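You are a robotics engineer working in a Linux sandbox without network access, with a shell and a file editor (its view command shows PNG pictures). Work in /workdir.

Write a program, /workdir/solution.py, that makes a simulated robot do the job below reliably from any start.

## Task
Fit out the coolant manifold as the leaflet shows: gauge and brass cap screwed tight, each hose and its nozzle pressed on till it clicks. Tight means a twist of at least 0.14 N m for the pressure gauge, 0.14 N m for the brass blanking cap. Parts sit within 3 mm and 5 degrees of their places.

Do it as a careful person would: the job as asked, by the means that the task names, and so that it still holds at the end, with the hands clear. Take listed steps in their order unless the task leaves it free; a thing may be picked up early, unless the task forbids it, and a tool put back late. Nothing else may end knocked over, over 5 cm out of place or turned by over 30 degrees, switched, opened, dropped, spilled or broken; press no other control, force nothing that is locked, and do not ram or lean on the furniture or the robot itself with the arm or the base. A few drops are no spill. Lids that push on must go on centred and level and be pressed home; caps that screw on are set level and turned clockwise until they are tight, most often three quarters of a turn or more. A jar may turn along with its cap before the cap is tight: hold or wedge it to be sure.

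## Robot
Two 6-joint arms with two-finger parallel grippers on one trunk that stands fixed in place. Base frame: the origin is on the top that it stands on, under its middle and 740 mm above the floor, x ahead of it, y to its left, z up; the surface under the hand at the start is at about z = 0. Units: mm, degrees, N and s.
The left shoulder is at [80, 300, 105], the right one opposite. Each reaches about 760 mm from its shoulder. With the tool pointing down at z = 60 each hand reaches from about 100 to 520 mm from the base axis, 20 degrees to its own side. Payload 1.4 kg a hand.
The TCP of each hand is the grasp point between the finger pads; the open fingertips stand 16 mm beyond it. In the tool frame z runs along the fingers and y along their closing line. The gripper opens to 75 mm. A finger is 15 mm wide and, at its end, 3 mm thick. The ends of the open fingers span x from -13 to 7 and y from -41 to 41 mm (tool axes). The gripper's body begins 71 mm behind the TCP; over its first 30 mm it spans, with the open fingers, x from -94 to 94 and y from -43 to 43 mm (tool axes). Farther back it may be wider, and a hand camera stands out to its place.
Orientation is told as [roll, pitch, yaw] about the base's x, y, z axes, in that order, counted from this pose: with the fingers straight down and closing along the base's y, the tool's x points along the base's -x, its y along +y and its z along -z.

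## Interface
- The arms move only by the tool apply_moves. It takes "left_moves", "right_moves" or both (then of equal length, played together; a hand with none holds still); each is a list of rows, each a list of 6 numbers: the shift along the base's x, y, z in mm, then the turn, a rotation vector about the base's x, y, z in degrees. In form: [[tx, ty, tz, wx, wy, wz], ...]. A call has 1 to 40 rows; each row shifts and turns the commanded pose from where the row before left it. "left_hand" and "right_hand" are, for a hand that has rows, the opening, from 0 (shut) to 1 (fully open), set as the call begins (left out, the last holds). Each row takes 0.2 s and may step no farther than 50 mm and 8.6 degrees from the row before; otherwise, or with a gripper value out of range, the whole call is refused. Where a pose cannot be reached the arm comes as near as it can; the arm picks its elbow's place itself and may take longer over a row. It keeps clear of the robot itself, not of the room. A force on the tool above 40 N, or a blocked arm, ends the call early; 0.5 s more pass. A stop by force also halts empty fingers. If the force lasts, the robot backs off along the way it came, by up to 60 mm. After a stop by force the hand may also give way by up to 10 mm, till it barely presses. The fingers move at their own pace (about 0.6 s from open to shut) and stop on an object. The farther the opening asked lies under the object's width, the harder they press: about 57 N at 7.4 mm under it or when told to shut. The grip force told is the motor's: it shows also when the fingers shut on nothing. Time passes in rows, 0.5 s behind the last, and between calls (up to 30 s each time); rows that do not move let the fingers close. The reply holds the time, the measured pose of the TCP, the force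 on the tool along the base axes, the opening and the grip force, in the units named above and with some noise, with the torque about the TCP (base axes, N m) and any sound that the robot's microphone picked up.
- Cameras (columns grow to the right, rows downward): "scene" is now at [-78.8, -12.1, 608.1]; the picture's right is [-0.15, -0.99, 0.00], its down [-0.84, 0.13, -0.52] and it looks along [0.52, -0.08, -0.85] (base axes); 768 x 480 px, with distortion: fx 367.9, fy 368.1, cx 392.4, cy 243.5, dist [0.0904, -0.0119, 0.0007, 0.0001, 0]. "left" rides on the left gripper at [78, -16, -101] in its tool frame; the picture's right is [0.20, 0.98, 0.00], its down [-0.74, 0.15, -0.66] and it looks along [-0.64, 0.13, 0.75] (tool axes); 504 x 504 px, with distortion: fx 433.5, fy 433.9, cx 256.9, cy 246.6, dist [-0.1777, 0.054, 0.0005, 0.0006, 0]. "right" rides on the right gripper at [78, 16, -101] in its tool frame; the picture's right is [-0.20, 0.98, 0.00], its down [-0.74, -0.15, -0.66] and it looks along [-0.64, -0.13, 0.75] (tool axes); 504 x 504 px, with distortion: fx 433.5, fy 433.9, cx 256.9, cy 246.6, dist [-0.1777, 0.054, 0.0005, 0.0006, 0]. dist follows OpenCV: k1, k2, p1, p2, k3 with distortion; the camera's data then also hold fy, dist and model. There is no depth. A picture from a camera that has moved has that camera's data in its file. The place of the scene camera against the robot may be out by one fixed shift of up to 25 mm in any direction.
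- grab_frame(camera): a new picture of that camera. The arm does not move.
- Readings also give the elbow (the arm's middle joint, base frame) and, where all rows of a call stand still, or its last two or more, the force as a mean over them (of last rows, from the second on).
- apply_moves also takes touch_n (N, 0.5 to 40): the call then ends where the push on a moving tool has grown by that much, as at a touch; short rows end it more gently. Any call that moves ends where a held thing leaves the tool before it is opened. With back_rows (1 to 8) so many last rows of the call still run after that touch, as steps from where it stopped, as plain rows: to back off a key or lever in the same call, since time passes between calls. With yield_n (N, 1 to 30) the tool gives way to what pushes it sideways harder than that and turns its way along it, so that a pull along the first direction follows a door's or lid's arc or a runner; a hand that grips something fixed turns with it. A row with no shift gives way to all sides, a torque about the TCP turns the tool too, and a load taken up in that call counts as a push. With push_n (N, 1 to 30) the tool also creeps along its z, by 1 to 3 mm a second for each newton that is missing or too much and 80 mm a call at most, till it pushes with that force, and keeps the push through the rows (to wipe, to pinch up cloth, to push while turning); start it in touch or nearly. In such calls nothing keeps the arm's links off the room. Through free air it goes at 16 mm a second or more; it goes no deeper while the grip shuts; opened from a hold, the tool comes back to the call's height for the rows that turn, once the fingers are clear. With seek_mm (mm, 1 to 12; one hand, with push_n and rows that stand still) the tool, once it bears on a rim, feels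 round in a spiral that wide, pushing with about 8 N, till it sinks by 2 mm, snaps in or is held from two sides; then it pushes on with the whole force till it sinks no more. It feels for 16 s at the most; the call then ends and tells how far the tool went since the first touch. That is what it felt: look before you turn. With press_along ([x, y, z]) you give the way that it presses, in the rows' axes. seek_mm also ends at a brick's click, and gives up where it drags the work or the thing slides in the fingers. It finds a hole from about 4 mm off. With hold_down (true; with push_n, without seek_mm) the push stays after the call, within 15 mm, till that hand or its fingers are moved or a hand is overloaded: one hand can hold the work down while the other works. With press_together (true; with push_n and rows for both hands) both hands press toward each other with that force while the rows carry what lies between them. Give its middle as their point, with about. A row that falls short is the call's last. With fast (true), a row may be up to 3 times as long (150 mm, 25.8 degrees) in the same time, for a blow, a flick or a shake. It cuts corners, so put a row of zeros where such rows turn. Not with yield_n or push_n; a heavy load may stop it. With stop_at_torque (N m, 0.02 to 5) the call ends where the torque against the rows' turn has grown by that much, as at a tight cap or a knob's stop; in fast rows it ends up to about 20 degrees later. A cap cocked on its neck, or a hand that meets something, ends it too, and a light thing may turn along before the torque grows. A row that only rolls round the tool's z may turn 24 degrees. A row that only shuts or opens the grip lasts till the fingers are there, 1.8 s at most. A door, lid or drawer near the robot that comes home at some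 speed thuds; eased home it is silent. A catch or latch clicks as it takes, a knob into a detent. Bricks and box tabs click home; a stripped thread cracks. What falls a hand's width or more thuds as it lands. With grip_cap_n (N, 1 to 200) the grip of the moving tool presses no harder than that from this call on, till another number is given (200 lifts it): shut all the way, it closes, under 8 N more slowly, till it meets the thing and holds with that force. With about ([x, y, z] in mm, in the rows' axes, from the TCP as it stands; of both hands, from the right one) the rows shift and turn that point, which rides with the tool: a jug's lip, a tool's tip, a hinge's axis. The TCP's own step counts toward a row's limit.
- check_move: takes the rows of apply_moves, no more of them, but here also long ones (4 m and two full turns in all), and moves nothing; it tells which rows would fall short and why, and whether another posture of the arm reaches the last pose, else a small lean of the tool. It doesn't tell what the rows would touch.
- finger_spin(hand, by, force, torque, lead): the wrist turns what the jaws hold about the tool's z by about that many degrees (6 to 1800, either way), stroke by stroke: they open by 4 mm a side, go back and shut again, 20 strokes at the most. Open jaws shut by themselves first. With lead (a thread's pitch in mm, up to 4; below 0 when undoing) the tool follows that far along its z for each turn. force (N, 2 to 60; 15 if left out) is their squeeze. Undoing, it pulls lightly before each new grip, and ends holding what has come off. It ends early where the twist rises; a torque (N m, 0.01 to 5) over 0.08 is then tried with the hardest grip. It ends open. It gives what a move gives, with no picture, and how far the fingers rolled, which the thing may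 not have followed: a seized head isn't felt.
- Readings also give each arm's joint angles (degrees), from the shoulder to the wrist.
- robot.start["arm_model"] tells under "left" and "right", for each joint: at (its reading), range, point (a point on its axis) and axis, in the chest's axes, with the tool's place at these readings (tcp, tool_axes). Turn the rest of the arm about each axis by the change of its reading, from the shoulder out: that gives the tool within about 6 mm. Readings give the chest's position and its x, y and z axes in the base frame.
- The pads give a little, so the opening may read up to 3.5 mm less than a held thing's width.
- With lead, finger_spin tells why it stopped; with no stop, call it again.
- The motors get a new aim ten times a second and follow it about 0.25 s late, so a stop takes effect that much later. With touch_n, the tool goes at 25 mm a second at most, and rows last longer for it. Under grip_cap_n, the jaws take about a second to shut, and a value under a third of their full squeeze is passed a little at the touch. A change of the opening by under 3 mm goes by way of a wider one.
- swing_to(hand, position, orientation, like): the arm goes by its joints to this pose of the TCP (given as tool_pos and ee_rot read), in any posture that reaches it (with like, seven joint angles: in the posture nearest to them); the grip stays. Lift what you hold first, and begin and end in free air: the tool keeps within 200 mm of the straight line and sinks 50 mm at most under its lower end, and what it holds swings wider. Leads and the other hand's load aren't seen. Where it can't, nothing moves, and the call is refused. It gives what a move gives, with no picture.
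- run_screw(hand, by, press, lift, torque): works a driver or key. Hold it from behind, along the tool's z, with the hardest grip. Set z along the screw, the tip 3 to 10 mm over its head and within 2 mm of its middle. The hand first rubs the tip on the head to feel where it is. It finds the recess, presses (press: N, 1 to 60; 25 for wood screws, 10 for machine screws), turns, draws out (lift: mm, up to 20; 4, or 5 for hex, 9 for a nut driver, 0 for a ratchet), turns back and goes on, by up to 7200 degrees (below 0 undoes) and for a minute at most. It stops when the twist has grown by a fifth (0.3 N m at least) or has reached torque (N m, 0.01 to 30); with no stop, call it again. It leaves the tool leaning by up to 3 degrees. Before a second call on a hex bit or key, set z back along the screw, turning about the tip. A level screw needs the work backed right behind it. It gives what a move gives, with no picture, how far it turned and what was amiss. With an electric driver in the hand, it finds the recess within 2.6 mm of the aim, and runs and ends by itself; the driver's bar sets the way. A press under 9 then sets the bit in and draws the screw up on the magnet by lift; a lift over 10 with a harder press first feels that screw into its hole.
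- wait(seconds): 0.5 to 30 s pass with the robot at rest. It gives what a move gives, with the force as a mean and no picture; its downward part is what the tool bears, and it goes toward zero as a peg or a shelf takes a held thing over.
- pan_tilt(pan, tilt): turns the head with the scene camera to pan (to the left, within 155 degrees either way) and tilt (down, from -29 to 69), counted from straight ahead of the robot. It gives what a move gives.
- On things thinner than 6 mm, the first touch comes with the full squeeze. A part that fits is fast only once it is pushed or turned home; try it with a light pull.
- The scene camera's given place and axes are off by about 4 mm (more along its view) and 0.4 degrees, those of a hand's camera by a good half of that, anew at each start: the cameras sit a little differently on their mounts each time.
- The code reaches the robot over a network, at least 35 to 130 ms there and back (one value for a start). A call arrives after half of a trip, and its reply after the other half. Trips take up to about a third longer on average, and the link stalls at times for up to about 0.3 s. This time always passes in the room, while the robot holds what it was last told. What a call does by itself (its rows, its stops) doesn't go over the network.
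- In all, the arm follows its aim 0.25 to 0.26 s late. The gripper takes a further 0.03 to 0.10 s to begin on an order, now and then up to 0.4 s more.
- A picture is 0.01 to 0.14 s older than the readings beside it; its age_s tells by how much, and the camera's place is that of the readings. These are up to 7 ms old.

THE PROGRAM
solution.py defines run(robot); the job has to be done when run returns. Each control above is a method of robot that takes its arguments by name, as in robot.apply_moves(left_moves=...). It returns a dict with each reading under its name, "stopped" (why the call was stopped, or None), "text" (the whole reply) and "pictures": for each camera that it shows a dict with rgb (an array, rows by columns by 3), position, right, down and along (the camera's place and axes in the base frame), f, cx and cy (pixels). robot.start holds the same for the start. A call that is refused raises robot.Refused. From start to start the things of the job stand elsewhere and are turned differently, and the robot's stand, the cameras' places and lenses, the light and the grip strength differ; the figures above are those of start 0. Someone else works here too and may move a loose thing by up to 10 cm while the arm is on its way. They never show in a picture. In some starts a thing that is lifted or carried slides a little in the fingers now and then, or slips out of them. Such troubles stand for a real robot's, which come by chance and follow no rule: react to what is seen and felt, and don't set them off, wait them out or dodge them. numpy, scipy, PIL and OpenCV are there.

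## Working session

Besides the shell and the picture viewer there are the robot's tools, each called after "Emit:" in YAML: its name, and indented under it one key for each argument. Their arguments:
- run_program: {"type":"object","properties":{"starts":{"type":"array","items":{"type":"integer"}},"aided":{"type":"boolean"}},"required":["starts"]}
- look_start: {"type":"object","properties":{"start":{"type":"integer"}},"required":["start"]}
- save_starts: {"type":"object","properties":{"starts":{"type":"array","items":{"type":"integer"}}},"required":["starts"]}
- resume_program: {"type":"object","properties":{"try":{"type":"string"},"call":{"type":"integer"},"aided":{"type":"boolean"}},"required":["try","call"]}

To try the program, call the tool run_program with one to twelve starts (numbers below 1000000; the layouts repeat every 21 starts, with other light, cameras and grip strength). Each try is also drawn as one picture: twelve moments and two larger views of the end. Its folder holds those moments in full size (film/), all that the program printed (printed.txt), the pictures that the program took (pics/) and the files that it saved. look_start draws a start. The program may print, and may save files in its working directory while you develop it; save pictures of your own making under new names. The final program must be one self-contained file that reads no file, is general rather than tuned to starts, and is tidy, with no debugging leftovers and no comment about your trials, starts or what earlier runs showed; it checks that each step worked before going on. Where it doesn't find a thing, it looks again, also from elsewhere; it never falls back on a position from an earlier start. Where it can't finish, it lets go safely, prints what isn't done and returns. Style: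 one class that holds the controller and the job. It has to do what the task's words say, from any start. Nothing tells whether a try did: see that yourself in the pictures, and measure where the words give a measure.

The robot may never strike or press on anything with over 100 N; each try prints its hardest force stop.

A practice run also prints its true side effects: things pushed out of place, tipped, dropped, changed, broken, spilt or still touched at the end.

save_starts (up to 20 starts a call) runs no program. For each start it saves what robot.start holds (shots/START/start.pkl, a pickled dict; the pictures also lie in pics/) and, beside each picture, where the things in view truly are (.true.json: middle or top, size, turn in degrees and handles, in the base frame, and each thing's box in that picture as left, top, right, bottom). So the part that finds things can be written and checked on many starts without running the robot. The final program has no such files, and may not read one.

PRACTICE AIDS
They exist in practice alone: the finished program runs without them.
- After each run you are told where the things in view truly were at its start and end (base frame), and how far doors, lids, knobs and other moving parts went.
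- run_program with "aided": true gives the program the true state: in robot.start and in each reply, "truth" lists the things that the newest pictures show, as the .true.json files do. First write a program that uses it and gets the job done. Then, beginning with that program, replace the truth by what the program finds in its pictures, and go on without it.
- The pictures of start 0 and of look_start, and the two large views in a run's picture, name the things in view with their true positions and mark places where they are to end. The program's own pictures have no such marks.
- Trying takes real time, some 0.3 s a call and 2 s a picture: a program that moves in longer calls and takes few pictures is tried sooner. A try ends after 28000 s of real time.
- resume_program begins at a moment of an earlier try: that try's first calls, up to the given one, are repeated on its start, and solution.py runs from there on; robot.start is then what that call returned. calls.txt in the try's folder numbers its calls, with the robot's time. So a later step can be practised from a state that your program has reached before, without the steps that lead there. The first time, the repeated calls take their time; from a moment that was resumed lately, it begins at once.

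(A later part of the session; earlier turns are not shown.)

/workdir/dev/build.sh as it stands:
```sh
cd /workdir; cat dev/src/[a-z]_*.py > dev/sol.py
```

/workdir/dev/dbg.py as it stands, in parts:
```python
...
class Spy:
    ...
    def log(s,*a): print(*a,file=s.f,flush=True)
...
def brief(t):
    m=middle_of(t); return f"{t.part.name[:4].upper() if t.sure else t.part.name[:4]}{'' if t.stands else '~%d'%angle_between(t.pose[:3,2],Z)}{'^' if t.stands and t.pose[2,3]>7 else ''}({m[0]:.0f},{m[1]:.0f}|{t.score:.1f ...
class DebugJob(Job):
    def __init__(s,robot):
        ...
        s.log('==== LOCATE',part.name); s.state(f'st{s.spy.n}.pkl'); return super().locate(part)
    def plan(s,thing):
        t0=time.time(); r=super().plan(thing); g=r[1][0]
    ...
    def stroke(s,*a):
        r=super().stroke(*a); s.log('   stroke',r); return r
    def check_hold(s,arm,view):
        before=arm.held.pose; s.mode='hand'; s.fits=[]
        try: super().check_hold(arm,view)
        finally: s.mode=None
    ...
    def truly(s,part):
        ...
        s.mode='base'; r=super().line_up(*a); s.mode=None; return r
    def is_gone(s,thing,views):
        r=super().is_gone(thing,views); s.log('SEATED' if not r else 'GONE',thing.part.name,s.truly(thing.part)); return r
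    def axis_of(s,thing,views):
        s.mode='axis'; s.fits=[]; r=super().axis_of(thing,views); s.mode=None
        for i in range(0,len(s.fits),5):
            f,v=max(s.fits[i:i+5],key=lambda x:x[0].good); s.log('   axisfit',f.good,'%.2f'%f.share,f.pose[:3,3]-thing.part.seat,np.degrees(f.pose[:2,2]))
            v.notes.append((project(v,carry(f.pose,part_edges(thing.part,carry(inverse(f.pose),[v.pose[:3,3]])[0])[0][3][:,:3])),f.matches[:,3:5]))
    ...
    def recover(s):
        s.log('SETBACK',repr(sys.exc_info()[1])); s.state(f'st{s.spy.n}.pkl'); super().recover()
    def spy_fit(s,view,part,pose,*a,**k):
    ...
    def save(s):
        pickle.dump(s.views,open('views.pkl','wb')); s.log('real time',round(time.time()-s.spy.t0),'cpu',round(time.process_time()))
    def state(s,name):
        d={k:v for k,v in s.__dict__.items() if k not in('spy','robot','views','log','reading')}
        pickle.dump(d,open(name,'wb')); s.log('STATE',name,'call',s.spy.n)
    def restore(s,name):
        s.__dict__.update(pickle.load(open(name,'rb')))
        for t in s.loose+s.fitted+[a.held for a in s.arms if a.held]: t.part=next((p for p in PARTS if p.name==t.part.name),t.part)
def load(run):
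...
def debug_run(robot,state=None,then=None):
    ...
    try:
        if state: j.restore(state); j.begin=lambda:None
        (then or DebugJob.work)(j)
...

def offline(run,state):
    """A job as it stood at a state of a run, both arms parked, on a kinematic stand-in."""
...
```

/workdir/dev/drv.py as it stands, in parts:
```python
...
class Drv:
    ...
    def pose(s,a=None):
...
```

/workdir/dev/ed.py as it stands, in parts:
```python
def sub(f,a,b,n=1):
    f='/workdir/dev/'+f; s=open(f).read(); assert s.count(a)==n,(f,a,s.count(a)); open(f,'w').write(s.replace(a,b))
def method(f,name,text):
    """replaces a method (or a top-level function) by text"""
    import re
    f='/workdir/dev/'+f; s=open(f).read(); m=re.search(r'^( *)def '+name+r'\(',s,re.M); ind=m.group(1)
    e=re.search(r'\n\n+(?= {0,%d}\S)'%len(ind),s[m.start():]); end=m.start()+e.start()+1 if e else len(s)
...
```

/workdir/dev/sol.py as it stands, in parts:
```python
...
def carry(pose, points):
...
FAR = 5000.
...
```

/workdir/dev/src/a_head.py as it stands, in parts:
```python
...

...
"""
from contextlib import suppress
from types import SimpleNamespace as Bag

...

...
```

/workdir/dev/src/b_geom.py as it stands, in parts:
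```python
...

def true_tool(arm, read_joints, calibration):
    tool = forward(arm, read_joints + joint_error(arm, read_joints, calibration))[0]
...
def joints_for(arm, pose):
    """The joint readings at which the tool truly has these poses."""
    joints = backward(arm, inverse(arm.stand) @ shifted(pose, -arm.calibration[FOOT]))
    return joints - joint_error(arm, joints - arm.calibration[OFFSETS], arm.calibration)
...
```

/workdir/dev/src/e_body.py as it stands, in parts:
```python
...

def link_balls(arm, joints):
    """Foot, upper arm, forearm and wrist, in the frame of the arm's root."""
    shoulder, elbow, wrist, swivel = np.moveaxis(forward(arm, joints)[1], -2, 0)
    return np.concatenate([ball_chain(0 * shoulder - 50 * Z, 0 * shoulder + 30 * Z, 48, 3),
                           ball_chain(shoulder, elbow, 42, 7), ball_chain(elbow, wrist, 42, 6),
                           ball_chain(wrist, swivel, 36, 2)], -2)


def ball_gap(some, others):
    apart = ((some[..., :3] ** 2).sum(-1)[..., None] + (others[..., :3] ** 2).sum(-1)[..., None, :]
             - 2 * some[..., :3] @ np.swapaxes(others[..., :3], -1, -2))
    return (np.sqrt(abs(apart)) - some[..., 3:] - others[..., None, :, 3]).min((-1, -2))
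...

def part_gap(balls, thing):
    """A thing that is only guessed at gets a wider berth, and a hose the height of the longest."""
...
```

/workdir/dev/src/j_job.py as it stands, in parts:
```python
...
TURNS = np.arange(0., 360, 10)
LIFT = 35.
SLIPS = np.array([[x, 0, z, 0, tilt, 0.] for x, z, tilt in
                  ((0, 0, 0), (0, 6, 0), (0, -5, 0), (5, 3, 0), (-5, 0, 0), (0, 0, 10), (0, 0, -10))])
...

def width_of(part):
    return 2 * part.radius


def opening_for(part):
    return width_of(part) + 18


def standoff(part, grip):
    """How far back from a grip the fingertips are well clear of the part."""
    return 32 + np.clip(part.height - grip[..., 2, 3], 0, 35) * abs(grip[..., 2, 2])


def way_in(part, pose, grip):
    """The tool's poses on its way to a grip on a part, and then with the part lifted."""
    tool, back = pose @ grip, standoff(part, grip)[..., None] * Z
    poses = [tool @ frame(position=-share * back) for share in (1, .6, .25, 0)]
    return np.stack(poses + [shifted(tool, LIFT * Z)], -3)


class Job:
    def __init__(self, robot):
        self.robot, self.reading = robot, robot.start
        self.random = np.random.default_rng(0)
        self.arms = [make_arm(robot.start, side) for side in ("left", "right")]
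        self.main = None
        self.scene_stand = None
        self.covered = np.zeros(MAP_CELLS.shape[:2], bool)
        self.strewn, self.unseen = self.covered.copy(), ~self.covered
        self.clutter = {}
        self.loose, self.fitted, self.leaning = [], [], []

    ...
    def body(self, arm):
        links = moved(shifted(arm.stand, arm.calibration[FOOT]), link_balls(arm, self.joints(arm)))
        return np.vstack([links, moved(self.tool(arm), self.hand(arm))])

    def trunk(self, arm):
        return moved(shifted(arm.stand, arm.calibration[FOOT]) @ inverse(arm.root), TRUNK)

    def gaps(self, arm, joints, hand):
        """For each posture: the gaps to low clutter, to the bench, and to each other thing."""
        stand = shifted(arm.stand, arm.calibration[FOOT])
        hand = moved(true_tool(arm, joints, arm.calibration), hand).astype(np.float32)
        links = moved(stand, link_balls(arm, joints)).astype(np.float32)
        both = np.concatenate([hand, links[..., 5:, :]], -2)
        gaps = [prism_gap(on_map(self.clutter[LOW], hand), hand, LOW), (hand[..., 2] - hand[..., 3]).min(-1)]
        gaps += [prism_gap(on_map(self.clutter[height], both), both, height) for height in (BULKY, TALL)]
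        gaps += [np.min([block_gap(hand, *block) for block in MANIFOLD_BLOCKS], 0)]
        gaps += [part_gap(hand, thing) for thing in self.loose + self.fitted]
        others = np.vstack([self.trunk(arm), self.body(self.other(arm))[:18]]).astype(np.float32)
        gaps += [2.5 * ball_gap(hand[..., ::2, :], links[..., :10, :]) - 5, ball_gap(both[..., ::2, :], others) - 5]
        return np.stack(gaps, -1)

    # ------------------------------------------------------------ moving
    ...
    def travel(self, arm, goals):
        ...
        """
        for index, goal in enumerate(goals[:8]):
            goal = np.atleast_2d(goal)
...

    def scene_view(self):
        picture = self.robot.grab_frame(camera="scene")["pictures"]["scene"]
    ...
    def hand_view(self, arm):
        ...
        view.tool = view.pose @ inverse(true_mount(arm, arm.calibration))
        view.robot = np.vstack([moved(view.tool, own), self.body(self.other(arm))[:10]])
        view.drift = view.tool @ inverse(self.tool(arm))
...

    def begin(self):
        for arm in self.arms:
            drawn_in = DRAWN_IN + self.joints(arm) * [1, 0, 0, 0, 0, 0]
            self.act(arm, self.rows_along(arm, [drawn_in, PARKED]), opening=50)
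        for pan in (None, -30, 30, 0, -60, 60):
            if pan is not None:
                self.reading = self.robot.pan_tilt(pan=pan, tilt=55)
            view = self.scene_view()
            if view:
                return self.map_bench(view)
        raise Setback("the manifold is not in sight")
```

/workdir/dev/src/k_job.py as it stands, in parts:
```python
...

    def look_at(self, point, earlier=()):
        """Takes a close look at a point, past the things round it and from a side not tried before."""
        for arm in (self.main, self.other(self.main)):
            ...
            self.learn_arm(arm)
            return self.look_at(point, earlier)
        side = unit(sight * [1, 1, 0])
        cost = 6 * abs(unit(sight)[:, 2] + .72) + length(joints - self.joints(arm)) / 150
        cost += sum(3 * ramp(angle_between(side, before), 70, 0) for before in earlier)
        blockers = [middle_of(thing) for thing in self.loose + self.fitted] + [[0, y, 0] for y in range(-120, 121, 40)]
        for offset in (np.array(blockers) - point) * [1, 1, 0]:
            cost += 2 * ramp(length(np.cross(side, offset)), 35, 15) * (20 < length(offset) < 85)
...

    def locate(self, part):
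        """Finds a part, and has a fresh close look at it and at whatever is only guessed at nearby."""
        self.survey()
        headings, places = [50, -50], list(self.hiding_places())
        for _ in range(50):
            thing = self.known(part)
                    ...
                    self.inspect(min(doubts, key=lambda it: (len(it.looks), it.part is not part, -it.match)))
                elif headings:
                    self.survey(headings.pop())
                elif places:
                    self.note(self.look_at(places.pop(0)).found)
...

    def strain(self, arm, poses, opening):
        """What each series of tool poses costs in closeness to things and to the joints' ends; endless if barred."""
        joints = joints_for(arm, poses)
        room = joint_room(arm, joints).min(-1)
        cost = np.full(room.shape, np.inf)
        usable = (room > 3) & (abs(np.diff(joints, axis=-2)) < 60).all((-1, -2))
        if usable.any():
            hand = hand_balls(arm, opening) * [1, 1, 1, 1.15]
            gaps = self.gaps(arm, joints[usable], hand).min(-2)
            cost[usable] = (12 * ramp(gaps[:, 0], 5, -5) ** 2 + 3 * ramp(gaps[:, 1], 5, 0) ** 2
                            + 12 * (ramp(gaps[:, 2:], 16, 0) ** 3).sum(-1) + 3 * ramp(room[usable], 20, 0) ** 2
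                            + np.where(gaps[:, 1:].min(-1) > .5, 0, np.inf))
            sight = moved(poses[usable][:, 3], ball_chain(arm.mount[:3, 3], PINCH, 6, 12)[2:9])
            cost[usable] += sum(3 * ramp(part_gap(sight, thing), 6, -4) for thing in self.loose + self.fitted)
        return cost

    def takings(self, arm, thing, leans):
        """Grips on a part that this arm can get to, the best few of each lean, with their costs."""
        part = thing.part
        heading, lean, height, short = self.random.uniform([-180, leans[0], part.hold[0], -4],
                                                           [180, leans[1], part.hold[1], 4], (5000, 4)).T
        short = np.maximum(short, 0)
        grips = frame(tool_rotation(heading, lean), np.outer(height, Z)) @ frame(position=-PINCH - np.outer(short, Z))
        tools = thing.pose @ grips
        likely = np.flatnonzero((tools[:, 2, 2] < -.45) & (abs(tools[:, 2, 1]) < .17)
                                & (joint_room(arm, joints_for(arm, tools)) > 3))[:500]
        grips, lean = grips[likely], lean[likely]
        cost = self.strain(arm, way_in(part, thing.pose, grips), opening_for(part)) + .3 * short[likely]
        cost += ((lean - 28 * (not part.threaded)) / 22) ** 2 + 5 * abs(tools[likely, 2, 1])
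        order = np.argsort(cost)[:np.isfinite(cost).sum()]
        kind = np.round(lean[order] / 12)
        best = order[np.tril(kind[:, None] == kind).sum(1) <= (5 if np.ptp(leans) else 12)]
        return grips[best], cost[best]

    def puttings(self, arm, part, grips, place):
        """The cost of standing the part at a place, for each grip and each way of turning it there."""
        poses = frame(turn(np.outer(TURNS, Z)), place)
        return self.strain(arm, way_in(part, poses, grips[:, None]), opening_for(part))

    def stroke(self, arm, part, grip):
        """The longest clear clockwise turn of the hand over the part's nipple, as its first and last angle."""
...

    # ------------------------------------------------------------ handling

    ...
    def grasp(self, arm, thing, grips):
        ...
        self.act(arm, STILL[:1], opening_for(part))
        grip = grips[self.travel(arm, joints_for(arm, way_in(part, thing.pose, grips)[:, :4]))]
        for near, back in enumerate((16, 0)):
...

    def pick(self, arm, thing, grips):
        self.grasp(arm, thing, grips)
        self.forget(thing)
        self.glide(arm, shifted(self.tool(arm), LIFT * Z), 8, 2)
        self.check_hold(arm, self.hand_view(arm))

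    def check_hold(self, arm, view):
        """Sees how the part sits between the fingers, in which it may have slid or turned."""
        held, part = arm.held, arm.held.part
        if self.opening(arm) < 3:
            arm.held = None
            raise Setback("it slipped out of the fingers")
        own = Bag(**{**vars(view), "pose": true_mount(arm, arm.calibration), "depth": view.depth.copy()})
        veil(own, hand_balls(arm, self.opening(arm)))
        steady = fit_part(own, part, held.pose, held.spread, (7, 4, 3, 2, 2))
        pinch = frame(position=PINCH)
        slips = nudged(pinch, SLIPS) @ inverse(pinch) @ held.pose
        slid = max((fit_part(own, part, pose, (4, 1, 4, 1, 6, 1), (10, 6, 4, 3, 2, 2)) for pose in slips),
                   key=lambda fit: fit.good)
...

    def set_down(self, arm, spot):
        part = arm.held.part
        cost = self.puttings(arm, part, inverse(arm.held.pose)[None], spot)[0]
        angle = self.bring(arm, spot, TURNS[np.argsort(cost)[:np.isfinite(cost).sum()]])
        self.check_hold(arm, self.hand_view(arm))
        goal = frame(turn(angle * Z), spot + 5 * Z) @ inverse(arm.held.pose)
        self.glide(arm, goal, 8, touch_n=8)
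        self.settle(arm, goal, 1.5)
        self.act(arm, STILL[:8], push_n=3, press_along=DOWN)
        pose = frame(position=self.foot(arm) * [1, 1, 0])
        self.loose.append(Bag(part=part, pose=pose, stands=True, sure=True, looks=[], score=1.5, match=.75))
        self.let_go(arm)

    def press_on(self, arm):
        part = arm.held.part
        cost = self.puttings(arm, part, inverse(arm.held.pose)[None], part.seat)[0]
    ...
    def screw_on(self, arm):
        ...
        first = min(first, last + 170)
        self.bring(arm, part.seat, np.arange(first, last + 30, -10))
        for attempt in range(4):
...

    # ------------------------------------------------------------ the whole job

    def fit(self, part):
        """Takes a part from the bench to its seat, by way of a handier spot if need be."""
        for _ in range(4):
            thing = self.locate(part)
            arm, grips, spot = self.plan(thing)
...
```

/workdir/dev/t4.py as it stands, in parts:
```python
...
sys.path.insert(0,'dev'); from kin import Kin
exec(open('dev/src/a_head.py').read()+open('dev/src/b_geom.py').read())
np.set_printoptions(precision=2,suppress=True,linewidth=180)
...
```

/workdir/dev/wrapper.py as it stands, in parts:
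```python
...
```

```bash
cd /workdir/dev; cp -r src /workdir/tmp/src_025; python3 - <<'E'
from ed import *
# ---- body
method('src/e_body.py','link_balls','''
def link_balls(arm, joints):
    """Foot, upper arm, forearm, wrist and the motor that stands out from it, in the frame of the arm's root."""
    shoulder, elbow, wrist, swivel = np.moveaxis(forward(arm, joints)[1], -2, 0)
    across = turn(joints[..., :1] * Z) @ Y
    outward = np.cross(unit(swivel - wrist), across)
    return np.concatenate([ball_chain(0 * shoulder - 50 * Z, 0 * shoulder + 30 * Z, 48, 3),
                           ball_chain(shoulder, elbow, 42, 7), ball_chain(elbow, wrist, 42, 6),
                           ball_chain(wrist - 25 * across, wrist + 25 * across, 40, 2),
                           ball_chain(swivel, swivel + 80 * outward, 39, 3)], -2)
''')
sub('src/e_body.py','def part_gap(','''def own_gap(hand, links):
    """How far the hand is from where the robot will not bring it, by its arm's foot plate and upper arm."""
    upper = links[..., 3:10, :] * [1, 1, 1, 0] + np.outer([51, 36, 27, 18, 9, 0, 0], [0, 0, 0, 1])
    return np.minimum(ball_gap(hand, upper.astype(hand.dtype)), block_gap(hand + [0, 0, 64, 0], 0, (17, 85), 46) - 23)


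def part_gap(''')
# ---- job
method('src/j_job.py','body','''
    def links(self, arm):
        return moved(placed_root(arm), link_balls(arm, self.joints(arm)))

    def body(self, arm):
        return np.vstack([self.links(arm), moved(self.tool(arm), self.hand(arm))])
''')
method('src/j_job.py','trunk','''
    def trunk(self, arm):
        return moved(placed_root(arm) @ inverse(arm.root), TRUNK)
''')
method('src/j_job.py','gaps','''
    def gaps(self, arm, joints, hand):
        """For each posture: the gaps to low clutter, to the bench, and to each other thing."""
        links = link_balls(arm, joints).astype(np.float32)
        own = own_gap(moved(forward(arm, joints)[0], hand).astype(np.float32), links)
        hand = moved(true_tool(arm, joints, arm.calibration), hand).astype(np.float32)
        both = np.concatenate([hand, moved(placed_root(arm), links[..., 5:, :]).astype(np.float32)], -2)
        others = np.vstack([self.trunk(arm), self.links(self.other(arm))]).astype(np.float32)
        gaps = [prism_gap(on_map(self.clutter[LOW], hand), hand, LOW), (both[..., 2] - both[..., 3]).min(-1)]
        gaps += [prism_gap(on_map(self.clutter[height], both), both, height) for height in (BULKY, TALL)]
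        gaps += [np.min([block_gap(hand, *block) for block in MANIFOLD_BLOCKS], 0)]
        gaps += [part_gap(both, thing) for thing in self.loose + self.fitted]
        return np.stack(gaps + [2 * own + 4, ball_gap(both[..., ::2, :], others) - 5], -1)
''')
sub('src/j_job.py','self.body(self.other(arm))[:10]','self.links(self.other(arm))[:10]')
sub('src/b_geom.py','''def true_tool(arm, read_joints, calibration):''','''def placed_root(arm):
    return shifted(arm.stand, arm.calibration[FOOT])


def true_tool(arm, read_joints, calibration):''')
sub('src/b_geom.py','joints = backward(arm, inverse(arm.stand) @ shifted(pose, -arm.calibration[FOOT]))','joints = backward(arm, inverse(placed_root(arm)) @ pose)')
method('src/b_geom.py','upright','''
def aligned(pose, axis, position):
    """The pose with its z turned to this axis the shortest way, at this position."""
    return frame(swing(pose[:3, 2], axis) @ pose[:3, :3], position)
''')
sub('src/j_job.py','''def width_of(part):
    return 2 * part.radius


def opening_for(part):
    return width_of(part) + 18
''','''def opening_for(part):
    return 2 * part.radius + 18


def seated(part):
    return Bag(part=part, pose=frame(position=part.seat), stands=True, sure=True)


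def standing(part, place):
    return Bag(part=part, pose=frame(position=place), stands=True, sure=True, looks=[], score=1.5, match=.75)


def best_first(options, cost):
    """The options that are not barred, the cheapest first."""
    return options[np.argsort(cost)[:(cost < BARRED).sum()]]


def lifted(tool):
    return shifted(tool @ frame(position=-25 * Z), 15 * Z)


def raised(tool):
    return shifted(tool, 35 * Z)
''')
method('src/j_job.py','way_in','''
def way_in(part, pose, grip, away):
    """The tool's poses on its way to a grip on a part, and then away with the part."""
    tool, back = pose @ grip, standoff(part, grip)[..., None] * Z
    return np.stack([tool @ frame(position=-share * back) for share in (1, .6, .25, 0)] + [away(tool)], -3)
''')
sub('src/j_job.py','LIFT = 35.\n','BARRED = 100.\nLEANS = np.vstack([0 * Z, *(angle * circle(angle // 2 + 2) for angle in range(8, 41, 8))])\n')
sub('src/j_job.py','enumerate(goals[:8])','enumerate(goals[:12])')
sub('src/j_job.py','from contextlib import suppress','',0)
sub('src/a_head.py','from contextlib import suppress','from contextlib import contextmanager, suppress')
s=open('src/k_job.py').read()
a=s.index('    def strain('); b=s.index('    # ------------------------------------------------------------ handling')
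s=s[:a]+'''    def strain(self, arm, poses, opening):
        """What each series of tool poses costs in closeness to things and to the joints' ends."""
        joints = joints_for(arm, poses)
        room = joint_room(arm, joints).min(-1)
        cost = np.full(room.shape, np.inf)
        usable = (room > 3) & (abs(np.diff(joints, axis=-2)) < 60).all((-1, -2))
        if usable.any():
            gaps = self.gaps(arm, joints[usable], hand_balls(arm, opening) * [1, 1, 1, 1.15]).min(-2)
            clash = np.maximum(.5 - gaps[:, 1:], 0).sum(-1)
            cost[usable] = (12 * ramp(gaps[:, 0], 5, -5) ** 2 + 3 * ramp(gaps[:, 1], 5, 0) ** 2
                            + 12 * (ramp(gaps[:, 2:], 16, 0) ** 3).sum(-1) + 3 * ramp(room[usable], 20, 0) ** 2
                            + BARRED * (clash > 0) + 4 * clash)
            sight = moved(poses[usable][:, 3], ball_chain(arm.mount[:3, 3], PINCH, 6, 12)[2:9])
            cost[usable] += sum(3 * ramp(part_gap(sight, thing), 6, -4) for thing in self.loose + self.fitted)
        return cost

    def takings(self, arm, thing, leans, heights):
        """Grips on a part and their costs: the best of each side and lean, narrowed down in a few rounds."""
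        part = thing.part
        low, high = np.array([[-200, leans[0], heights[0], -4], [200, leans[1], heights[1], 4]])
        tried = self.random.uniform(low, high, (6000, 4))
        for spread in (1, .5, 0):
            heading, lean, height, short = tried.T
            short = np.maximum(short, 0)
            grips = frame(tool_rotation(heading, lean), np.outer(height, Z)) @ frame(position=-PINCH - np.outer(short, Z))
            tools = thing.pose @ grips
            likely = np.flatnonzero((tools[:, 2, 2] < -.45) & (abs(tools[:, 2, 1]) < .26)
                                    & (joint_room(arm, joints_for(arm, tools)) > 3))[:400]
            cost = (((lean - 28 * (not part.threaded)) / 22) ** 2).clip(max=6) + .3 * short + 40 * tools[:, 2, 1] ** 2
            cost = cost[likely] + self.strain(arm, way_in(part, thing.pose, grips[likely], lifted), opening_for(part))
            order = np.argsort(cost)
            kinds = np.round(tried[likely[order], :2] / [25, 12])
            order = order[np.sort(np.unique(kinds, axis=0, return_index=True)[1])[:40]]
            if not spread or not len(order):
                break
            tried = np.tile(tried[likely[order]], (20, 1))
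            tried[len(order):] += self.random.normal(0, spread, tried[len(order):].shape) * [8, 5, 3, 2]
            tried = tried.clip(low, high)
        order = order[cost[order] < BARRED]
        return grips[likely[order]], cost[order]

    def seatings(self, arm, part, grips):
        """The part's poses on its seat, and what each of them costs with each grip."""
        poses = frame(turn(np.outer(TURNS, Z)), part.seat)
        return poses, self.strain(arm, way_in(part, poses, grips[:, None], raised), opening_for(part))

    def restings(self, arm, part, grip, spot):
        """The part's poses on a spot of the bench, and their costs: standing, nearly so, or at worst lying."""
        tilts = np.array([[0, 15, -15, 90, -90]]).T
        rotations = (turn(np.outer(TURNS[::2], Z)) @ turn(tilts * unit(grip[:3, 1] * [1, 1, 0]))[:, None]).reshape(-1, 3, 3)
        axes, (radii, heights) = rotations[:, :, 2], part.profile.T
        lowest = (axes[:, 2:] * heights - length(axes[:, :2])[:, None] * radii).min(1)
        poses = frame(rotations, spot - axes * [1, 1, 0] * part.height / 2 - np.outer(lowest, Z))
        crosswise = length(np.cross(axes, unit(spot - self.main.stand[:3, 3]))) * (axes[:, 2] < .5)
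        cost = np.interp(angle_between(axes, Z), [0, 15, 90], [0, 5, 15]) + 5 * crosswise
        return poses, cost + self.strain(arm, way_in(part, poses, grip, raised), opening_for(part))

    def stroke(self, arm, part, grip):
        """The longest clear clockwise turn of the hand over the part's nipple, as its first and last angle."""
        free = self.seatings(arm, part, grip[None])[1][0] < 9
        runs = np.array([np.cumprod(np.roll(free, -i)).sum() for i in range(len(free))])
        last = TURNS[runs.argmax()]
        return last + (runs.max() - 1) * (TURNS[1] - TURNS[0]), last

    @contextmanager
    def at_turn_of(self, thing):
        """Has the bench and the manifold as they will be when it is this part's turn."""
        loose, fitted = self.loose, self.fitted
        earlier = list(takewhile(lambda part: part is not thing.part, PARTS))
        self.fitted = fitted + [seated(part) for part in earlier if not self.is_fitted(part)]
        self.loose = [thing] + [other for other in loose if not other.sure
                                or other.part is not thing.part and not self.is_fitted(other.part)]
        try:
            yield
        finally:
            self.loose, self.fitted = loose, fitted

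    def direct(self, thing):
        """The grips with which the main arm can take a part straight to its seat, and the least cost."""
        part = thing.part
        if part.threaded and thing.pose[2, 2] < .99:
            return [], BARRED
        with self.at_turn_of(thing):
            grips, cost = self.takings(self.main, thing, (0, 0) if part.threaded else (-60, 66), part.hold)
            if len(grips) and part.threaded:
                cost += BARRED * (np.subtract(*self.stroke(self.main, part, grips[0])) < 40)
            elif len(grips):
                cost += self.seatings(self.main, part, grips)[1].min(1)
        return best_first(grips, cost), cost.min(initial=BARRED)

    def free_spots(self, place):
        """A few bare spots of the bench where the main arm works well, not far from a place."""
        spots = self.random.uniform([-300, -350, 0], [200, 350, 0], (2000, 3))
        reach = length((spots - self.main.stand[:3, 3])[:, :2])
        room = np.min([on_map(self.clutter[LOW], spots), on_map(self.clutter[BULKY], spots) - 60,
                       on_map(self.clutter[TALL], spots) - 90, length(np.maximum(abs(spots) - [60, 145, 0], 0)),
                       *(length((spots - middle_of(other))[:, :2]) - 25 for other in self.loose)], 0)
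        cost = 300 * ramp(room, 70, 30) + 3 * np.maximum(abs(reach - 270) - 80, 0) + length(spots - place) / 3
        cost += 1e4 * (room < 25)
        for _ in range(6):
            spot = spots[cost.argmin()]
            cost += 1e4 * (length(spots - spot) < 60)
            yield spot

    def removal(self, thing, limit):
        """A way to put a part on a handier spot that costs less than the limit; or None."""
        part, best = thing.part, None
        spots = [(spot, self.direct(standing(part, spot))[1]) for spot in self.free_spots(middle_of(thing))]
        holds = [part.hold] + [(part.height - 9, part.height - 4)] * (part.colour == "orange")
        for arm in (self.main, self.other(self.main)):
            for heights in holds:
                grips, cost = self.takings(arm, thing, (-180, 180) if thing.pose[2, 2] < .9 else (-60, 66), heights)
                for spot, onward in spots if len(grips) else ():
                    total = cost[:16] + [self.restings(arm, part, grip, spot)[1].min() for grip in grips[:16]]
                    if total.min() + onward < limit:
                        limit = total.min() + onward - 3
                        best = Bag(arm=arm, thing=thing, grips=best_first(grips[:16], total), spot=spot)
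            limit -= 15 * bool(best)
        return best

'''+s[b:]
open('src/k_job.py','w').write(s)
sub('src/a_head.py','from types import','from itertools import takewhile\nfrom types import')
E
sh build.sh; grep -n "upright\|width_of\|LIFT\|puttings\|free_spots\|self.plan" src/*.py | cut -c1-140
```

```text
src/b_geom.py:119:    """Shoulder, elbow, wrist and swivel in the arm's upright plane, as reach + i * height."""
src/k_job.py:200:    def free_spots(self, place):
src/k_job.py:217:        spots = [(spot, self.direct(standing(part, spot))[1]) for spot in self.free_spots(middle_of(thing))]
src/k_job.py:265:        if not -5 < self.opening(arm) - width_of(part) < 2.5:
src/k_job.py:272:        self.glide(arm, shifted(self.tool(arm), LIFT * Z), 8, 2)
src/k_job.py:294:        above = joints_for(arm, np.stack([shifted(poses, LIFT * Z), poses], 1) @ grip)
src/k_job.py:298:        """Brings the held part upright to this gap above what it goes on, by eye."""
src/k_job.py:311:            wanted = upright(now, seat + (OVERLAP + gap) * Z)
src/k_job.py:323:        """Takes the strain off the held part and stands it upright, for the arm bends as it presses."""
src/k_job.py:328:            goal = shifted(upright(now, now[:3, 3]) @ inverse(arm.held.pose), .8 * force * (length(force) > 2))
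src/k_job.py:341:        cost = self.puttings(arm, part, inverse(arm.held.pose)[None], spot)[0]
src/k_job.py:354:        cost = self.puttings(arm, part, inverse(arm.held.pose)[None], part.seat)[0]
src/k_job.py:366:        """Turns the tool clockwise about the upright through the held part's seat, and sinks with the thread."""
src/k_job.py:424:            arm, grips, spot = self.plan(thing)
src/k_job.py:490:                    self.set_down(arm, self.free_spots(Bag(part=arm.held.part, pose=self.tool(arm)))[0])
```

```bash
cd /workdir/dev; python3 - <<'E'
from ed import *
K='src/k_job.py'
sub(K,'grip = grips[self.travel(arm, joints_for(arm, way_in(part, thing.pose, grips)[:, :4]))]','grip = grips[self.travel(arm, joints_for(arm, way_in(part, thing.pose, grips, lifted)))]')
sub(K,'''        if not -5 < self.opening(arm) - width_of(part) < 2.5:
''','''        narrowest = 2 * np.interp(carry(grip, [PINCH])[0, 2] + 5, *part.profile.T[::-1])
        if not max(narrowest - 5, SHUT) < self.opening(arm) < 2 * part.radius + 2.5:
''')
method(K,'pick','''
    def pick(self, arm, thing, grips):
        self.grasp(arm, thing, grips)
        self.forget(thing)
        goal = lifted(self.tool(arm))
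        self.glide(arm, shifted(self.tool(arm), 15 * Z), 8)
        self.glide(arm, goal, 8, 2)
        self.check_hold(arm, self.hand_view(arm))
''')
sub(K,'if self.opening(arm) < 3:','if self.opening(arm) < SHUT:')
sub(K,'''        own = Bag(**{**vars(view), "pose": true_mount(arm, arm.calibration), "depth": view.depth.copy()})
        veil(own, hand_balls(arm, self.opening(arm)))
''','''        own = Bag(**{**vars(view), "pose": true_mount(arm, arm.calibration), "depth": view.depth.copy()})
        alike = [moved(inverse(view.tool) @ other.pose, part_balls(other.part) + [0, 0, 0, 2])
                 for other in self.loose + self.fitted if other.sure and other.part.colour == part.colour]
        veil(own, np.vstack([hand_balls(arm, self.opening(arm)), *alike]))
        own.depth[(own.depth < FAR) | manifold_mask(view, SPIGOT_BLOCKS * (part.colour == "orange"))] = 0
''')
method(K,'bring','''
    def bring(self, arm, poses):
        """Carries the held part over the first of these poses that can be reached, and gives that pose."""
        tools = poses @ inverse(arm.held.pose)
        return poses[self.travel(arm, joints_for(arm, np.stack([raised(tools), tools], 1)))]
''')
sub(K,'wanted = upright(now, seat','wanted = aligned(now, Z, seat')
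method(K,'ease','''
    def ease(self, arm, axis=Z):
        """Takes the strain off the held part and puts its axis right, for the arm bends as it presses."""
        for _ in range(7):
            now, force = self.tool(arm) @ arm.held.pose, self.force(arm)
            if length(force) < 3 and angle_between(now[:3, 2], axis) < .8:
                break
            goal = aligned(now, axis, now[:3, 3] + .8 * force * (length(force) > 2)) @ inverse(arm.held.pose)
            self.glide(arm, goal, 8, 2)
''')
method(K,'let_go','''
    def let_go(self, arm, axis=Z):
        """Opens, and draws the fingers back the way they point."""
        part, grip = arm.held.part, inverse(arm.held.pose)
        self.ease(arm, axis)
        self.act(arm, STILL[:1], opening_for(part))
        arm.held = None
        self.glide(arm, self.tool(arm) @ frame(position=-standoff(part, grip) * Z), 8, 2)
''')
method(K,'set_down','''
    def set_down(self, arm, spot):
        part = arm.held.part
        pose = self.bring(arm, best_first(*self.restings(arm, part, inverse(arm.held.pose), spot)))
        self.check_hold(arm, self.hand_view(arm))
        goal = aligned(self.tool(arm) @ arm.held.pose, pose[:3, 2], pose[:3, 3] + 7 * Z) @ inverse(arm.held.pose)
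        if not self.glide(arm, goal, 8, touch_n=8):
            self.settle(arm, goal, 1.5)
        self.act(arm, STILL[:10], push_n=3, press_along=DOWN)
        thing = standing(part, self.foot(arm) * [1, 1, 0])
        if pose[2, 2] < .5:
            thing.pose, thing.stands = pose, False
        self.loose.append(thing)
        self.let_go(arm, pose[:3, 2])
''')
sub(K,'''        cost = self.puttings(arm, part, inverse(arm.held.pose)[None], part.seat)[0]
        self.bring(arm, part.seat, TURNS[np.argsort(cost)[:np.isfinite(cost).sum()]])
''','''        poses, cost = self.seatings(arm, part, inverse(arm.held.pose)[None])
        self.bring(arm, best_first(poses, cost[0]))
''')
sub(K,'self.bring(arm, part.seat, np.arange(first, last + 30, -10))','self.bring(arm, frame(turn(np.outer(np.arange(first, last + 20, -10), Z)), part.seat))')
s=open(K).read(); a=s.index('    # ------------------------------------------------------------ the whole job')
s=s[:a]+'''    # ------------------------------------------------------------ checking the work

    def fills(self, view, thing, poses):
        """For each pose of a part on the manifold: the pixels with its colour, and all its pixels in sight."""
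        self.veil_known(view, self.fitted + self.loose, thing)
        view.depth[view.depth > length(middle_of(thing) - view.pose[:3, 3])] = FAR
        shown = (view.depth == FAR).astype(np.float32)
        images = shown * view.maps[thing.part.colour], shown
        masks = [silhouette(view, thing.part, pose, 1) for pose in poses]
        return np.array([[(patch(image, corner, mask.shape) * mask).sum() for mask, corner in masks] for image in images])

    def presence(self, thing, views):
        """How fully a part's seat shows its colour, and the pose that explains that best.

        The first is nan where the pictures do not tell, as with brass on brass.
        """
        poses = frame(turn(LEANS if thing.part.base else LEANS[:1]), thing.part.seat)
        coloured, shown = sum(self.fills(view, thing, poses) for view in views)
        best = np.argmax(2 * coloured - shown)
        return coloured[best] / shown[best] if shown[best] > 200 and thing.part is not CAP else np.nan, poses[best]

    def axis_of(self, thing, views):
        """A nozzle's axis. Each picture tells only how it leans across the line of sight."""
        normals = list(.15 * thing.pose[:3, :2].T)
        for view in views:
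            self.fills(view, thing, [])
            fit = fit_part(view, thing.part, thing.pose, (2, 2, 2, 5, 5, 5))
            if fit.share > .6 and fit.good > 30:
                normals.append(unit(np.cross(thing.part.seat - view.pose[:3, 3], fit.pose[:3, 2])))
        normals = np.array(normals)
        return unit(np.r_[np.linalg.lstsq(normals[:, :2], -normals[:, 2], rcond=None)[0], 1])

    def review(self):
        """Looks at the work from three sides; notes which parts have come off and how the nozzles lean."""
        self.act(self.main, STILL[:1], 75)
        views = [self.look_at(115 * Z, towards=turn(angle * Z) @ X) for angle in (45, 0, -45)]
        for thing in list(self.fitted):
            share, thing.pose = self.presence(thing, views)
            if share < .35:
                self.fitted = [other for other in self.fitted if thing.part.name not in
                               (other.part.name, other.part.base and other.part.base.name)]
            elif thing.part.base:
                thing.pose = frame(swing(Z, self.axis_of(thing, views)), thing.part.seat)
        return True

    def leaning(self):
        return [thing for thing in self.fitted if angle_between(thing.pose[:3, 2], Z) > 3]

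    def straighten(self, thing):
        """Stands a nozzle upright on its ball, and presses it home again."""
        self.grasp(self.main, thing, self.takings(self.main, thing, (0, 66), thing.part.hold)[0])
        self.ease(self.main)
        self.act(self.main, STILL[:10], push_n=12, press_along=DOWN)
        self.let_go(self.main)
        thing.pose = seated(thing.part).pose

    # ------------------------------------------------------------ the whole job

    def fetch(self, part):
        """Finds a part and the grips that take it to its seat; first moves it, or what is in the way, if need be."""
        for tries_left in range(4, -1, -1):
            thing = self.locate(part)
            grips, cost = self.direct(thing)
            move = self.removal(thing, cost - 8) if cost > 15 and tries_left else None
            if not move and len(grips):
                return thing, grips
            ends = np.array([middle_of(thing), part.seat])
            for other in sorted(self.loose, key=lambda it: length(ends - middle_of(it)).min()):
                if not move and other.sure and other is not thing and length(ends - middle_of(other)).min() < 130:
                    move = self.removal(other, BARRED)
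            if not move:
                break
            if not move.arm.sights:
                self.learn_arm(move.arm)
                continue
            self.pick(move.arm, move.thing, move.grips)
            self.set_down(move.arm, move.spot)
        raise Setback("no hand can get at it")

    def fit(self, part):
        """Takes a part from the bench to its seat, and sees that it stays there."""
        arm, thing = self.main, seated(part)
        self.pick(arm, *self.fetch(part))
        (self.screw_on if part.threaded else self.press_on)(arm)
        self.fitted.append(thing)
        self.let_go(arm)
        if self.presence(thing, [self.hand_view(arm)])[0] < .25:
            self.fitted.pop()
            raise Setback("it did not stay on")

    def recover(self):
        """After a setback: nothing stays in the fingers, and they come clear."""
        for arm in self.arms:
            for spot in self.free_spots(self.tool(arm)[:3, 3]):
                with suppress(*self.troubles):
                    if arm.held and self.opening(arm) > SHUT and not self.is_fitted(arm.held.part):
                        self.set_down(arm, spot)
            held, arm.held = arm.held, None
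            with suppress(*self.troubles):
                if self.tool(arm)[2, 3] < 200:
                    self.act(arm, STILL[:1], opening_for(held.part) if held else max(self.opening(arm), 30))
                    self.glide(arm, self.tool(arm) @ frame(position=-40 * Z), 8, 2)

    def attempt(self, step, *arguments):
        """Does a step; if it fails, says why and makes the hands ready to go on."""
        try:
            return step(*arguments)
        except self.troubles as trouble:
            print(f"Setback in {step.__name__}: {trouble}")
            self.recover()

    def assemble(self, tries):
        """Fits what is missing, in the leaflet's order. Hoses hem the arm in, so later parts are first put handy."""
        for index, part in enumerate(PARTS):
            if part is LONG_HOSE and not self.is_fitted(part):
                for later in PARTS[index + 1:]:
                    if not self.is_fitted(later):
                        self.attempt(self.fetch, later) or self.attempt(self.fetch, later)
            for _ in range(tries):
                if not self.is_fitted(part) and (not part.base or self.is_fitted(part.base)):
                    self.attempt(self.fit, part)

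    def work(self):
        if self.attempt(self.begin):
            for tries in (6, 3, 1, 0, 0):
                self.assemble(tries)
                for thing in self.leaning():
                    self.attempt(self.straighten, thing)
                if self.attempt(self.review) and len(self.fitted) == len(PARTS) and not self.leaning():
                    break
            for arm in self.arms:
                self.attempt(self.park, arm)
        faults = [part.name + " not fitted" for part in PARTS if not self.is_fitted(part)]
        faults += [thing.part.name + " not upright" for thing in self.leaning()]
        print("Not done: " + ", ".join(faults) if faults else "The manifold is fitted out.")


def run(robot):
    Job(robot).work()
'''
open(K,'w').write(s)
sub(K,'def look_at(self, point, earlier=()):','def look_at(self, point, earlier=(), towards=None):')
sub(K,'past the things round it and from a side not tried before.','past the things round it, and from a new side or the one asked for.')
sub(K,'return self.look_at(point, earlier)','return self.look_at(point, earlier, towards)')
sub(K,'''        cost += sum(3 * ramp(angle_between(side, before), 70, 0) for before in earlier)
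''','''        cost += sum(3 * ramp(angle_between(side, before), 70, 0) for before in earlier)
        cost += 0 if towards is None else angle_between(side, towards) / 5
''')
method(K,'survey','''
    def survey(self, heading=0, pan=0):
        """Looks over the bench from the head. A part that is not where it was is no longer sure."""
        self.park(self.other(self.main))
        self.park(self.main, heading)
        self.turn_head(self.head + [pan, 0])
        view = self.scene_view()
        self.map_bench(view)
        found = self.parts_in(view, False)
        view.depth[manifold_mask(view, MANIFOLD_BLOCKS)] = 0
        for thing in self.loose:
            thing.looks = thing.looks * (not thing.sure)
            if thing.sure and in_sight(view, middle_of(thing) + 15 * circle(4)).all():
                thing.sure = any(apart(thing, new) < 30 for new in found)
        self.note(found)
''')
sub(K,'headings, places = [50, -50], list(self.hiding_places())','surveys, places = [(50, 0), (-50, 0), (0, 45), (0, -45)], list(self.hiding_places())')
sub(K,'''                elif headings:
                    self.survey(headings.pop())
''','''                elif surveys:
                    self.survey(*surveys.pop(0))
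''')
J='src/j_job.py'
sub(J,'BARRED = 100.\n','BARRED = 100.\nSHUT = 1.5  # fingers no wider apart than this hold nothing\n')
sub(J,'self.loose, self.fitted, self.leaning = [], [], []','self.loose, self.fitted = [], []\n        self.head = np.array(robot.start["head pan, tilt"], float)\n        self.troubles = Setback, robot.Refused, ValueError, IndexError, cv2.error')
sub(J,'''    def scene_view(self):''','''    def turn_head(self, angles):
        if abs(angles - self.reading["head pan, tilt"]).max() > 2:
            self.reading = self.robot.pan_tilt(pan=float(angles[0]), tilt=float(angles[1]))

    def scene_view(self):''')
method(J,'begin','''
    def begin(self):
        """Lifts the arms out of the way, finds the manifold and calibrates the arm that is nearer to it."""
        for arm in self.arms:
            drawn_in = DRAWN_IN + self.joints(arm) * [1, 0, 0, 0, 0, 0]
            self.act(arm, self.rows_along(arm, [drawn_in, PARKED]), opening=50)
        for self.head in [self.head, *np.array([[pan, 55.] for pan in (-30, 30, 0, -60, 60)])]:
            self.turn_head(self.head)
            view = self.scene_view()
            if view:
                self.map_bench(view)
                self.learn_arm(self.main)
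                return True
        raise Setback("the manifold is not in sight")
''')
E
sh build.sh; python3 - <<'E'
import pickle
s=pickle.load(open('/workdir/shots/2/start.pkl','rb')); print([k for k in s], s['head pan, tilt'])
E
grep -n "pan" /workdir/runs/027_start0/calls.txt | head -3
```

```text
['stopped', 'text', 'time_s', 'left_tool_pos', 'left_ee_rot', 'left_contact_force', 'left_moment', 'left_opening', 'left_gripper_force', 'left_joint angles', 'left_elbow', 'right_tool_pos', 'right_ee_rot', 'right_contact_force', 'right_moment', 'right_opening', 'right_gripper_force', 'right_joint angles', 'right_elbow', 'chest position', 'chest axes', 'head pan, tilt', 'pictures', 'arm_model'] [-31.6, 53.5]
5:5 15.4 s pan_tilt
9:9 21.0 s pan_tilt
13:13 26.9 s pan_tilt
```

```bash
cd /workdir/dev; python3 - <<'E'
from ed import *
K='src/k_job.py'
sub(K,'''    def locate(self, part):''','''    def search_seat(self, part):
        """A part that slipped from the fingers may have stayed on its seat, where it is not yet fast."""
        if not part.base or self.is_fitted(part.base):
            views = [self.look_at(part.seat + 15 * Z, towards=turn(angle * Z) @ X) for angle in (30, -30)]
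            share, pose = self.presence(seated(part), views)
            if share > .6:
                self.loose.append(standing(part, part.seat))
                self.loose[-1].pose, self.loose[-1].stands, self.loose[-1].looks = shifted(pose, 4 * Z), False, [Z]

    def search_at(self, place):
        self.note(self.look_at(place).found)

    def locate(self, part):''')
sub(K,'surveys, places = [(50, 0), (-50, 0), (0, 45), (0, -45)], list(self.hiding_places())','''places = [(self.search_at, place) for place in self.hiding_places()]
        searches = [(self.survey, 50), (self.survey, -50), *places[:6], (self.search_seat, part),
                    (self.survey, 0, 45), (self.survey, 0, -45), *places[6:]]''')
sub(K,'''                elif surveys:
                    self.survey(*surveys.pop(0))
                elif places:
                    self.note(self.look_at(places.pop(0)).found)
''','''                elif searches:
                    search, *arguments = searches.pop(0)
                    search(*arguments)
''')
sub(K,'for _ in range(50):','for _ in range(60):')
D='dbg.py'
s=open(D).read()
a=s.index('    def plan(s,thing):'); b=s.index('    def stroke(')
s=s[:a]+'''    def direct(s,thing):
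        t0=time.time(); r=super().direct(thing)
        s.log('DIRECT' if any(thing is t for t in s.loose) else '   spot',brief(thing),len(r[0]),'cost %.1f'%r[1],gr(r[0][0]) if len(r[0]) else '','%.1fs'%(time.time()-t0)); return r
    def removal(s,thing,limit):
        t0=time.time(); r=super().removal(thing,limit)
        s.log('REMOVAL',brief(thing),*((r.arm.side,len(r.grips),gr(r.grips[0]),'to',r.spot) if r else ('none',)),'%.1fs'%(time.time()-t0)); return r
    def grasp(s,arm,thing,grips):
        super().grasp(arm,thing,grips); s.log('   grasped',gr(inverse(arm.held.pose)))
    def set_down(s,arm,spot):
        p=arm.held.part; super().set_down(arm,spot); s.log('SET DOWN',brief(s.loose[-1]))
'''+s[b:]
a=s.index('    def is_gone('); b=s.index('    def axis_of(')
s=s[:a]+'''    def presence(s,thing,views):
        r=super().presence(thing,views); s.log('PRESENT' if not r[0]<.5 else 'GONE',thing.part.name,len(views),'%.2f'%r[0],np.degrees(r[1][:2,2]),s.truly(thing.part)); return r
'''+s[b:]
s=s.replace('''for i in range(0,len(s.fits),5):
            f,v=max(s.fits[i:i+5],key=lambda x:x[0].good); s.log''','''for f,v in s.fits:
            s.log''')
s=s.replace('class DebugJob','''def gr(g): return 'lean %.0f h %.0f'%(angle_between(g[:3,2],-Z)*np.sign(-g[2,0]),carry(g,[PINCH])[0,2])
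class DebugJob''')
s=s.replace("s.log('SETBACK',repr(sys.exc_info()[1]));","e=sys.exc_info()[1]; s.log('SETBACK',repr(e) if isinstance(e,Setback) else traceback.format_exc());")
s=s.replace("not in('spy','robot','views','log','reading')","not in('spy','robot','views','log','reading','troubles','fits')")
s=s.replace("        r=super().stroke(*a); s.log('   stroke',r); return r","        r=super().stroke(*a); s.main.held and s.log('   stroke',r); return r")
s=s.replace("        try: super().check_hold","        try: super().check_hold").replace("if state: j.restore(state); j.begin=lambda:None","if state: j.restore(state); j.begin=lambda:True")
s=s.replace("        for t in s.loose+s.fitted+[a.held for a in s.arms if a.held]: t.part","        s.__dict__.pop('begin',None); isinstance(s.__dict__.get('leaning'),list) and s.__dict__.pop('leaning')\n        for t in s.loose+s.fitted+[a.held for a in s.arms if a.held]: t.part")
s=s.replace("'troubles','fits')","'troubles','fits','begin')")
open(D,'w').write(s)
E
sh build.sh; cat > t26.py <<'E'
from dbg import *
def show(run,st,parts,unfit=()):
    j=offline(run,st); j.fitted=[t for t in j.fitted if t.part not in unfit] if 0 else [t for t in j.fitted if not any(t.part is u for u in unfit)]
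    print('#####',run,st,[t.part.name[:4] for t in j.fitted],[brief(t) for t in j.loose])
    for p in parts:
        t=j.known(p); g,c=j.direct(t)
        if c>15: j.removal(t,c-8)
if __name__=='__main__':
    show('025_start2','st713',[NEEDLE,WIDE])
    show('025_start2','st713',[NEEDLE,WIDE],[LONG_HOSE,MEDIUM_HOSE,SHORT_HOSE,SHOWER])
E
python3 t26.py; grep -h "STATE\|SETBACK" ../runs/025_start3/log.txt | sed -n 6,16p | cut -c1-80;  grep -h "STATE\|SETBACK" ../runs/025_start5/log.txt | sed -n 6,16p | cut -c1-80
```

```text
##### 025_start2 st713 ['pres', 'bras', 'long', 'medi', 'shor', 'show'] ['NEED(-213,-90|1.6)', 'WIDE(-217,-145|1.6)']
DIRECT NEED(-213,-90|1.6) 2 cost 14.9 lean -33 h 12 1.3s
DIRECT WIDE(-217,-145|1.6) 17 cost 7.7 lean -17 h 10 1.1s
##### 025_start2 st713 ['pres', 'bras'] ['NEED(-213,-90|1.6)', 'WIDE(-217,-145|1.6)']
DIRECT NEED(-213,-90|1.6) 2 cost 14.9 lean -33 h 12 0.9s
DIRECT WIDE(-217,-145|1.6) 17 cost 7.7 lean -17 h 10 1.4s
STATE st361.pkl call 361
SETBACK Setback('the move was stopped: stopped in row 10 (right hand): the held 
STATE st389.pkl call 389
STATE st389.pkl call 389
SETBACK Setback('no hand can get at it')
STATE st422.pkl call 422
STATE st424.pkl call 424
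SETBACK Setback('no hand can get at it')
STATE st430.pkl call 430
STATE st432.pkl call 432
SETBACK Setback('no hand can get at it')
STATE st242.pkl call 242
STATE st285.pkl call 285
STATE st321.pkl call 321
SETBACK Setback('the move was stopped: stopped in row 12 (right hand): the held 
STATE st375.pkl call 375
STATE st375.pkl call 375
SETBACK Setback('no hand can get at it')
STATE st381.pkl call 381
STATE st383.pkl call 383
SETBACK Setback('no hand can get at it')
STATE st389.pkl call 389
```

```bash
cd /workdir/dev; cat > t27.py <<'E'
from t26 import *
show('025_start3','st422',[NEEDLE])
show('025_start5','st381',[SHORT_HOSE])
show('025_start4','st567',[WIDE])
show('025_start4','st567',[WIDE],[LONG_HOSE,MEDIUM_HOSE,SHORT_HOSE,SHOWER,NEEDLE])
E
python3 t27.py
```

```text
##### 025_start3 st422 ['pres', 'bras', 'long', 'medi', 'shor'] ['SHOW(102,55|1.9)', 'WIDE(115,-37|1.8)', 'NEED(-32,-30|1.8)']
DIRECT NEED(-32,-30|1.8) 0 cost 100.0  1.2s
   spot NEED(-149,116|1.5) 22 cost 3.2 lean 24 h 13 1.2s
   spot NEED(-211,112|1.5) 23 cost 3.2 lean 22 h 13 1.2s
   spot NEED(-173,174|1.5) 26 cost 3.2 lean 24 h 13 1.2s
   spot NEED(-181,-248|1.5) 20 cost 3.2 lean 21 h 13 1.1s
   spot NEED(-269,137|1.5) 30 cost 3.2 lean 22 h 12 1.1s
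   spot NEED(-232,188|1.5) 28 cost 3.2 lean 23 h 13 1.3s
REMOVAL NEED(-32,-30|1.8) right 11 lean 55 h 34 to [-148.7  116.2    0. ] 13.1s
##### 025_start5 st381 ['pres', 'bras', 'long', 'medi'] ['NEED(69,108|1.8)', 'SHOW(82,-132|1.9)', 'WIDE(59,32|1.7)', 'SHOR~91(167,332|1.8)']
DIRECT SHOR~91(167,332|1.8) 0 cost 100.0  0.8s
   spot SHOR(-162,126|1.5) 40 cost 1.7 lean 42 h 32 1.8s
   spot SHOR(-133,72|1.5) 40 cost 1.7 lean 42 h 32 1.8s
   spot SHOR(-168,216|1.5) 40 cost 1.7 lean 42 h 32 1.8s
   spot SHOR(-235,119|1.5) 40 cost 2.5 lean 34 h 31 1.7s
   spot SHOR(-291,92|1.5) 40 cost 1.9 lean 42 h 32 1.7s
   spot SHOR(33,-308|1.5) 40 cost 1.8 lean 42 h 31 1.8s
REMOVAL SHOR~91(167,332|1.8) left 13 lean -92 h 28 to [-161.6  125.7    0. ] 13.2s
##### 025_start4 st567 ['pres', 'bras', 'long', 'medi', 'shor', 'need', 'show'] ['WIDE(-164,-51|1.7)']
DIRECT WIDE(-164,-51|1.7) 7 cost 13.7 lean -18 h 14 1.0s
##### 025_start4 st567 ['pres', 'bras'] ['WIDE(-164,-51|1.7)']
DIRECT WIDE(-164,-51|1.7) 7 cost 13.7 lean -18 h 14 1.0s
```

```bash
cd /workdir/dev; sed -i 's/        for _ in range(6):\n            spot/X/' src/k_job.py; python3 - <<'E'
from ed import *
sub('src/k_job.py','''        for _ in range(6):
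            spot = spots''','''        for _ in range(4):
            spot = spots''')
sub('dbg.py',"'cpu',round(time.process_time()))","'cpu',round(time.process_time()),'MB',__import__('resource').getrusage(0).ru_maxrss//1024)")
E
sh build.sh; cat > t27.py <<'E'
from t26 import *
show('025_start5','st381',[SHORT_HOSE]); print(__import__('resource').getrusage(0).ru_maxrss//1024)
E
python3 t27.py | tail -2; cp wrapper.py ../solution.py; cat > sum.sh <<'E'
# sum.sh RUN : short account of each try of a run
for d in /workdir/runs/$1*; do echo "#### $(basename $d) $(tail -1 $d/log.txt) slid $(grep -c SLID $d/log.txt)"; grep -h "SETBACK\|GONE\|Error\|REMOVAL\|leant\|force" $d/log.txt | sed "s/('true', //; s/ nozzle//; s/SETBACK Setback//; s/ t [0-9].* o / /" | cut -c1-130 | uniq -c | head -${2:-14}; grep -h "TIGHT" $d/log.txt | cut -d' ' -f3 | xargs echo turned; grep -h AXIS $d/log.txt | sed "s/('true', //; s/ nozzle//; s/AXIS //; s/\.0//g; s/, -*[0-9]*)$//" | tail -3 | xargs -d'\n' echo; tail -1 $d/printed.txt; done
E
free -m | head -2
```

```text
REMOVAL SHOR~91(167,332|1.8) left 12 lean -91 h 22 to [-161.6  125.7    0. ] 9.1s
264
               total        used        free      shared  buff/cache   available
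Mem:            3984         390        3458          13         366        3594
```

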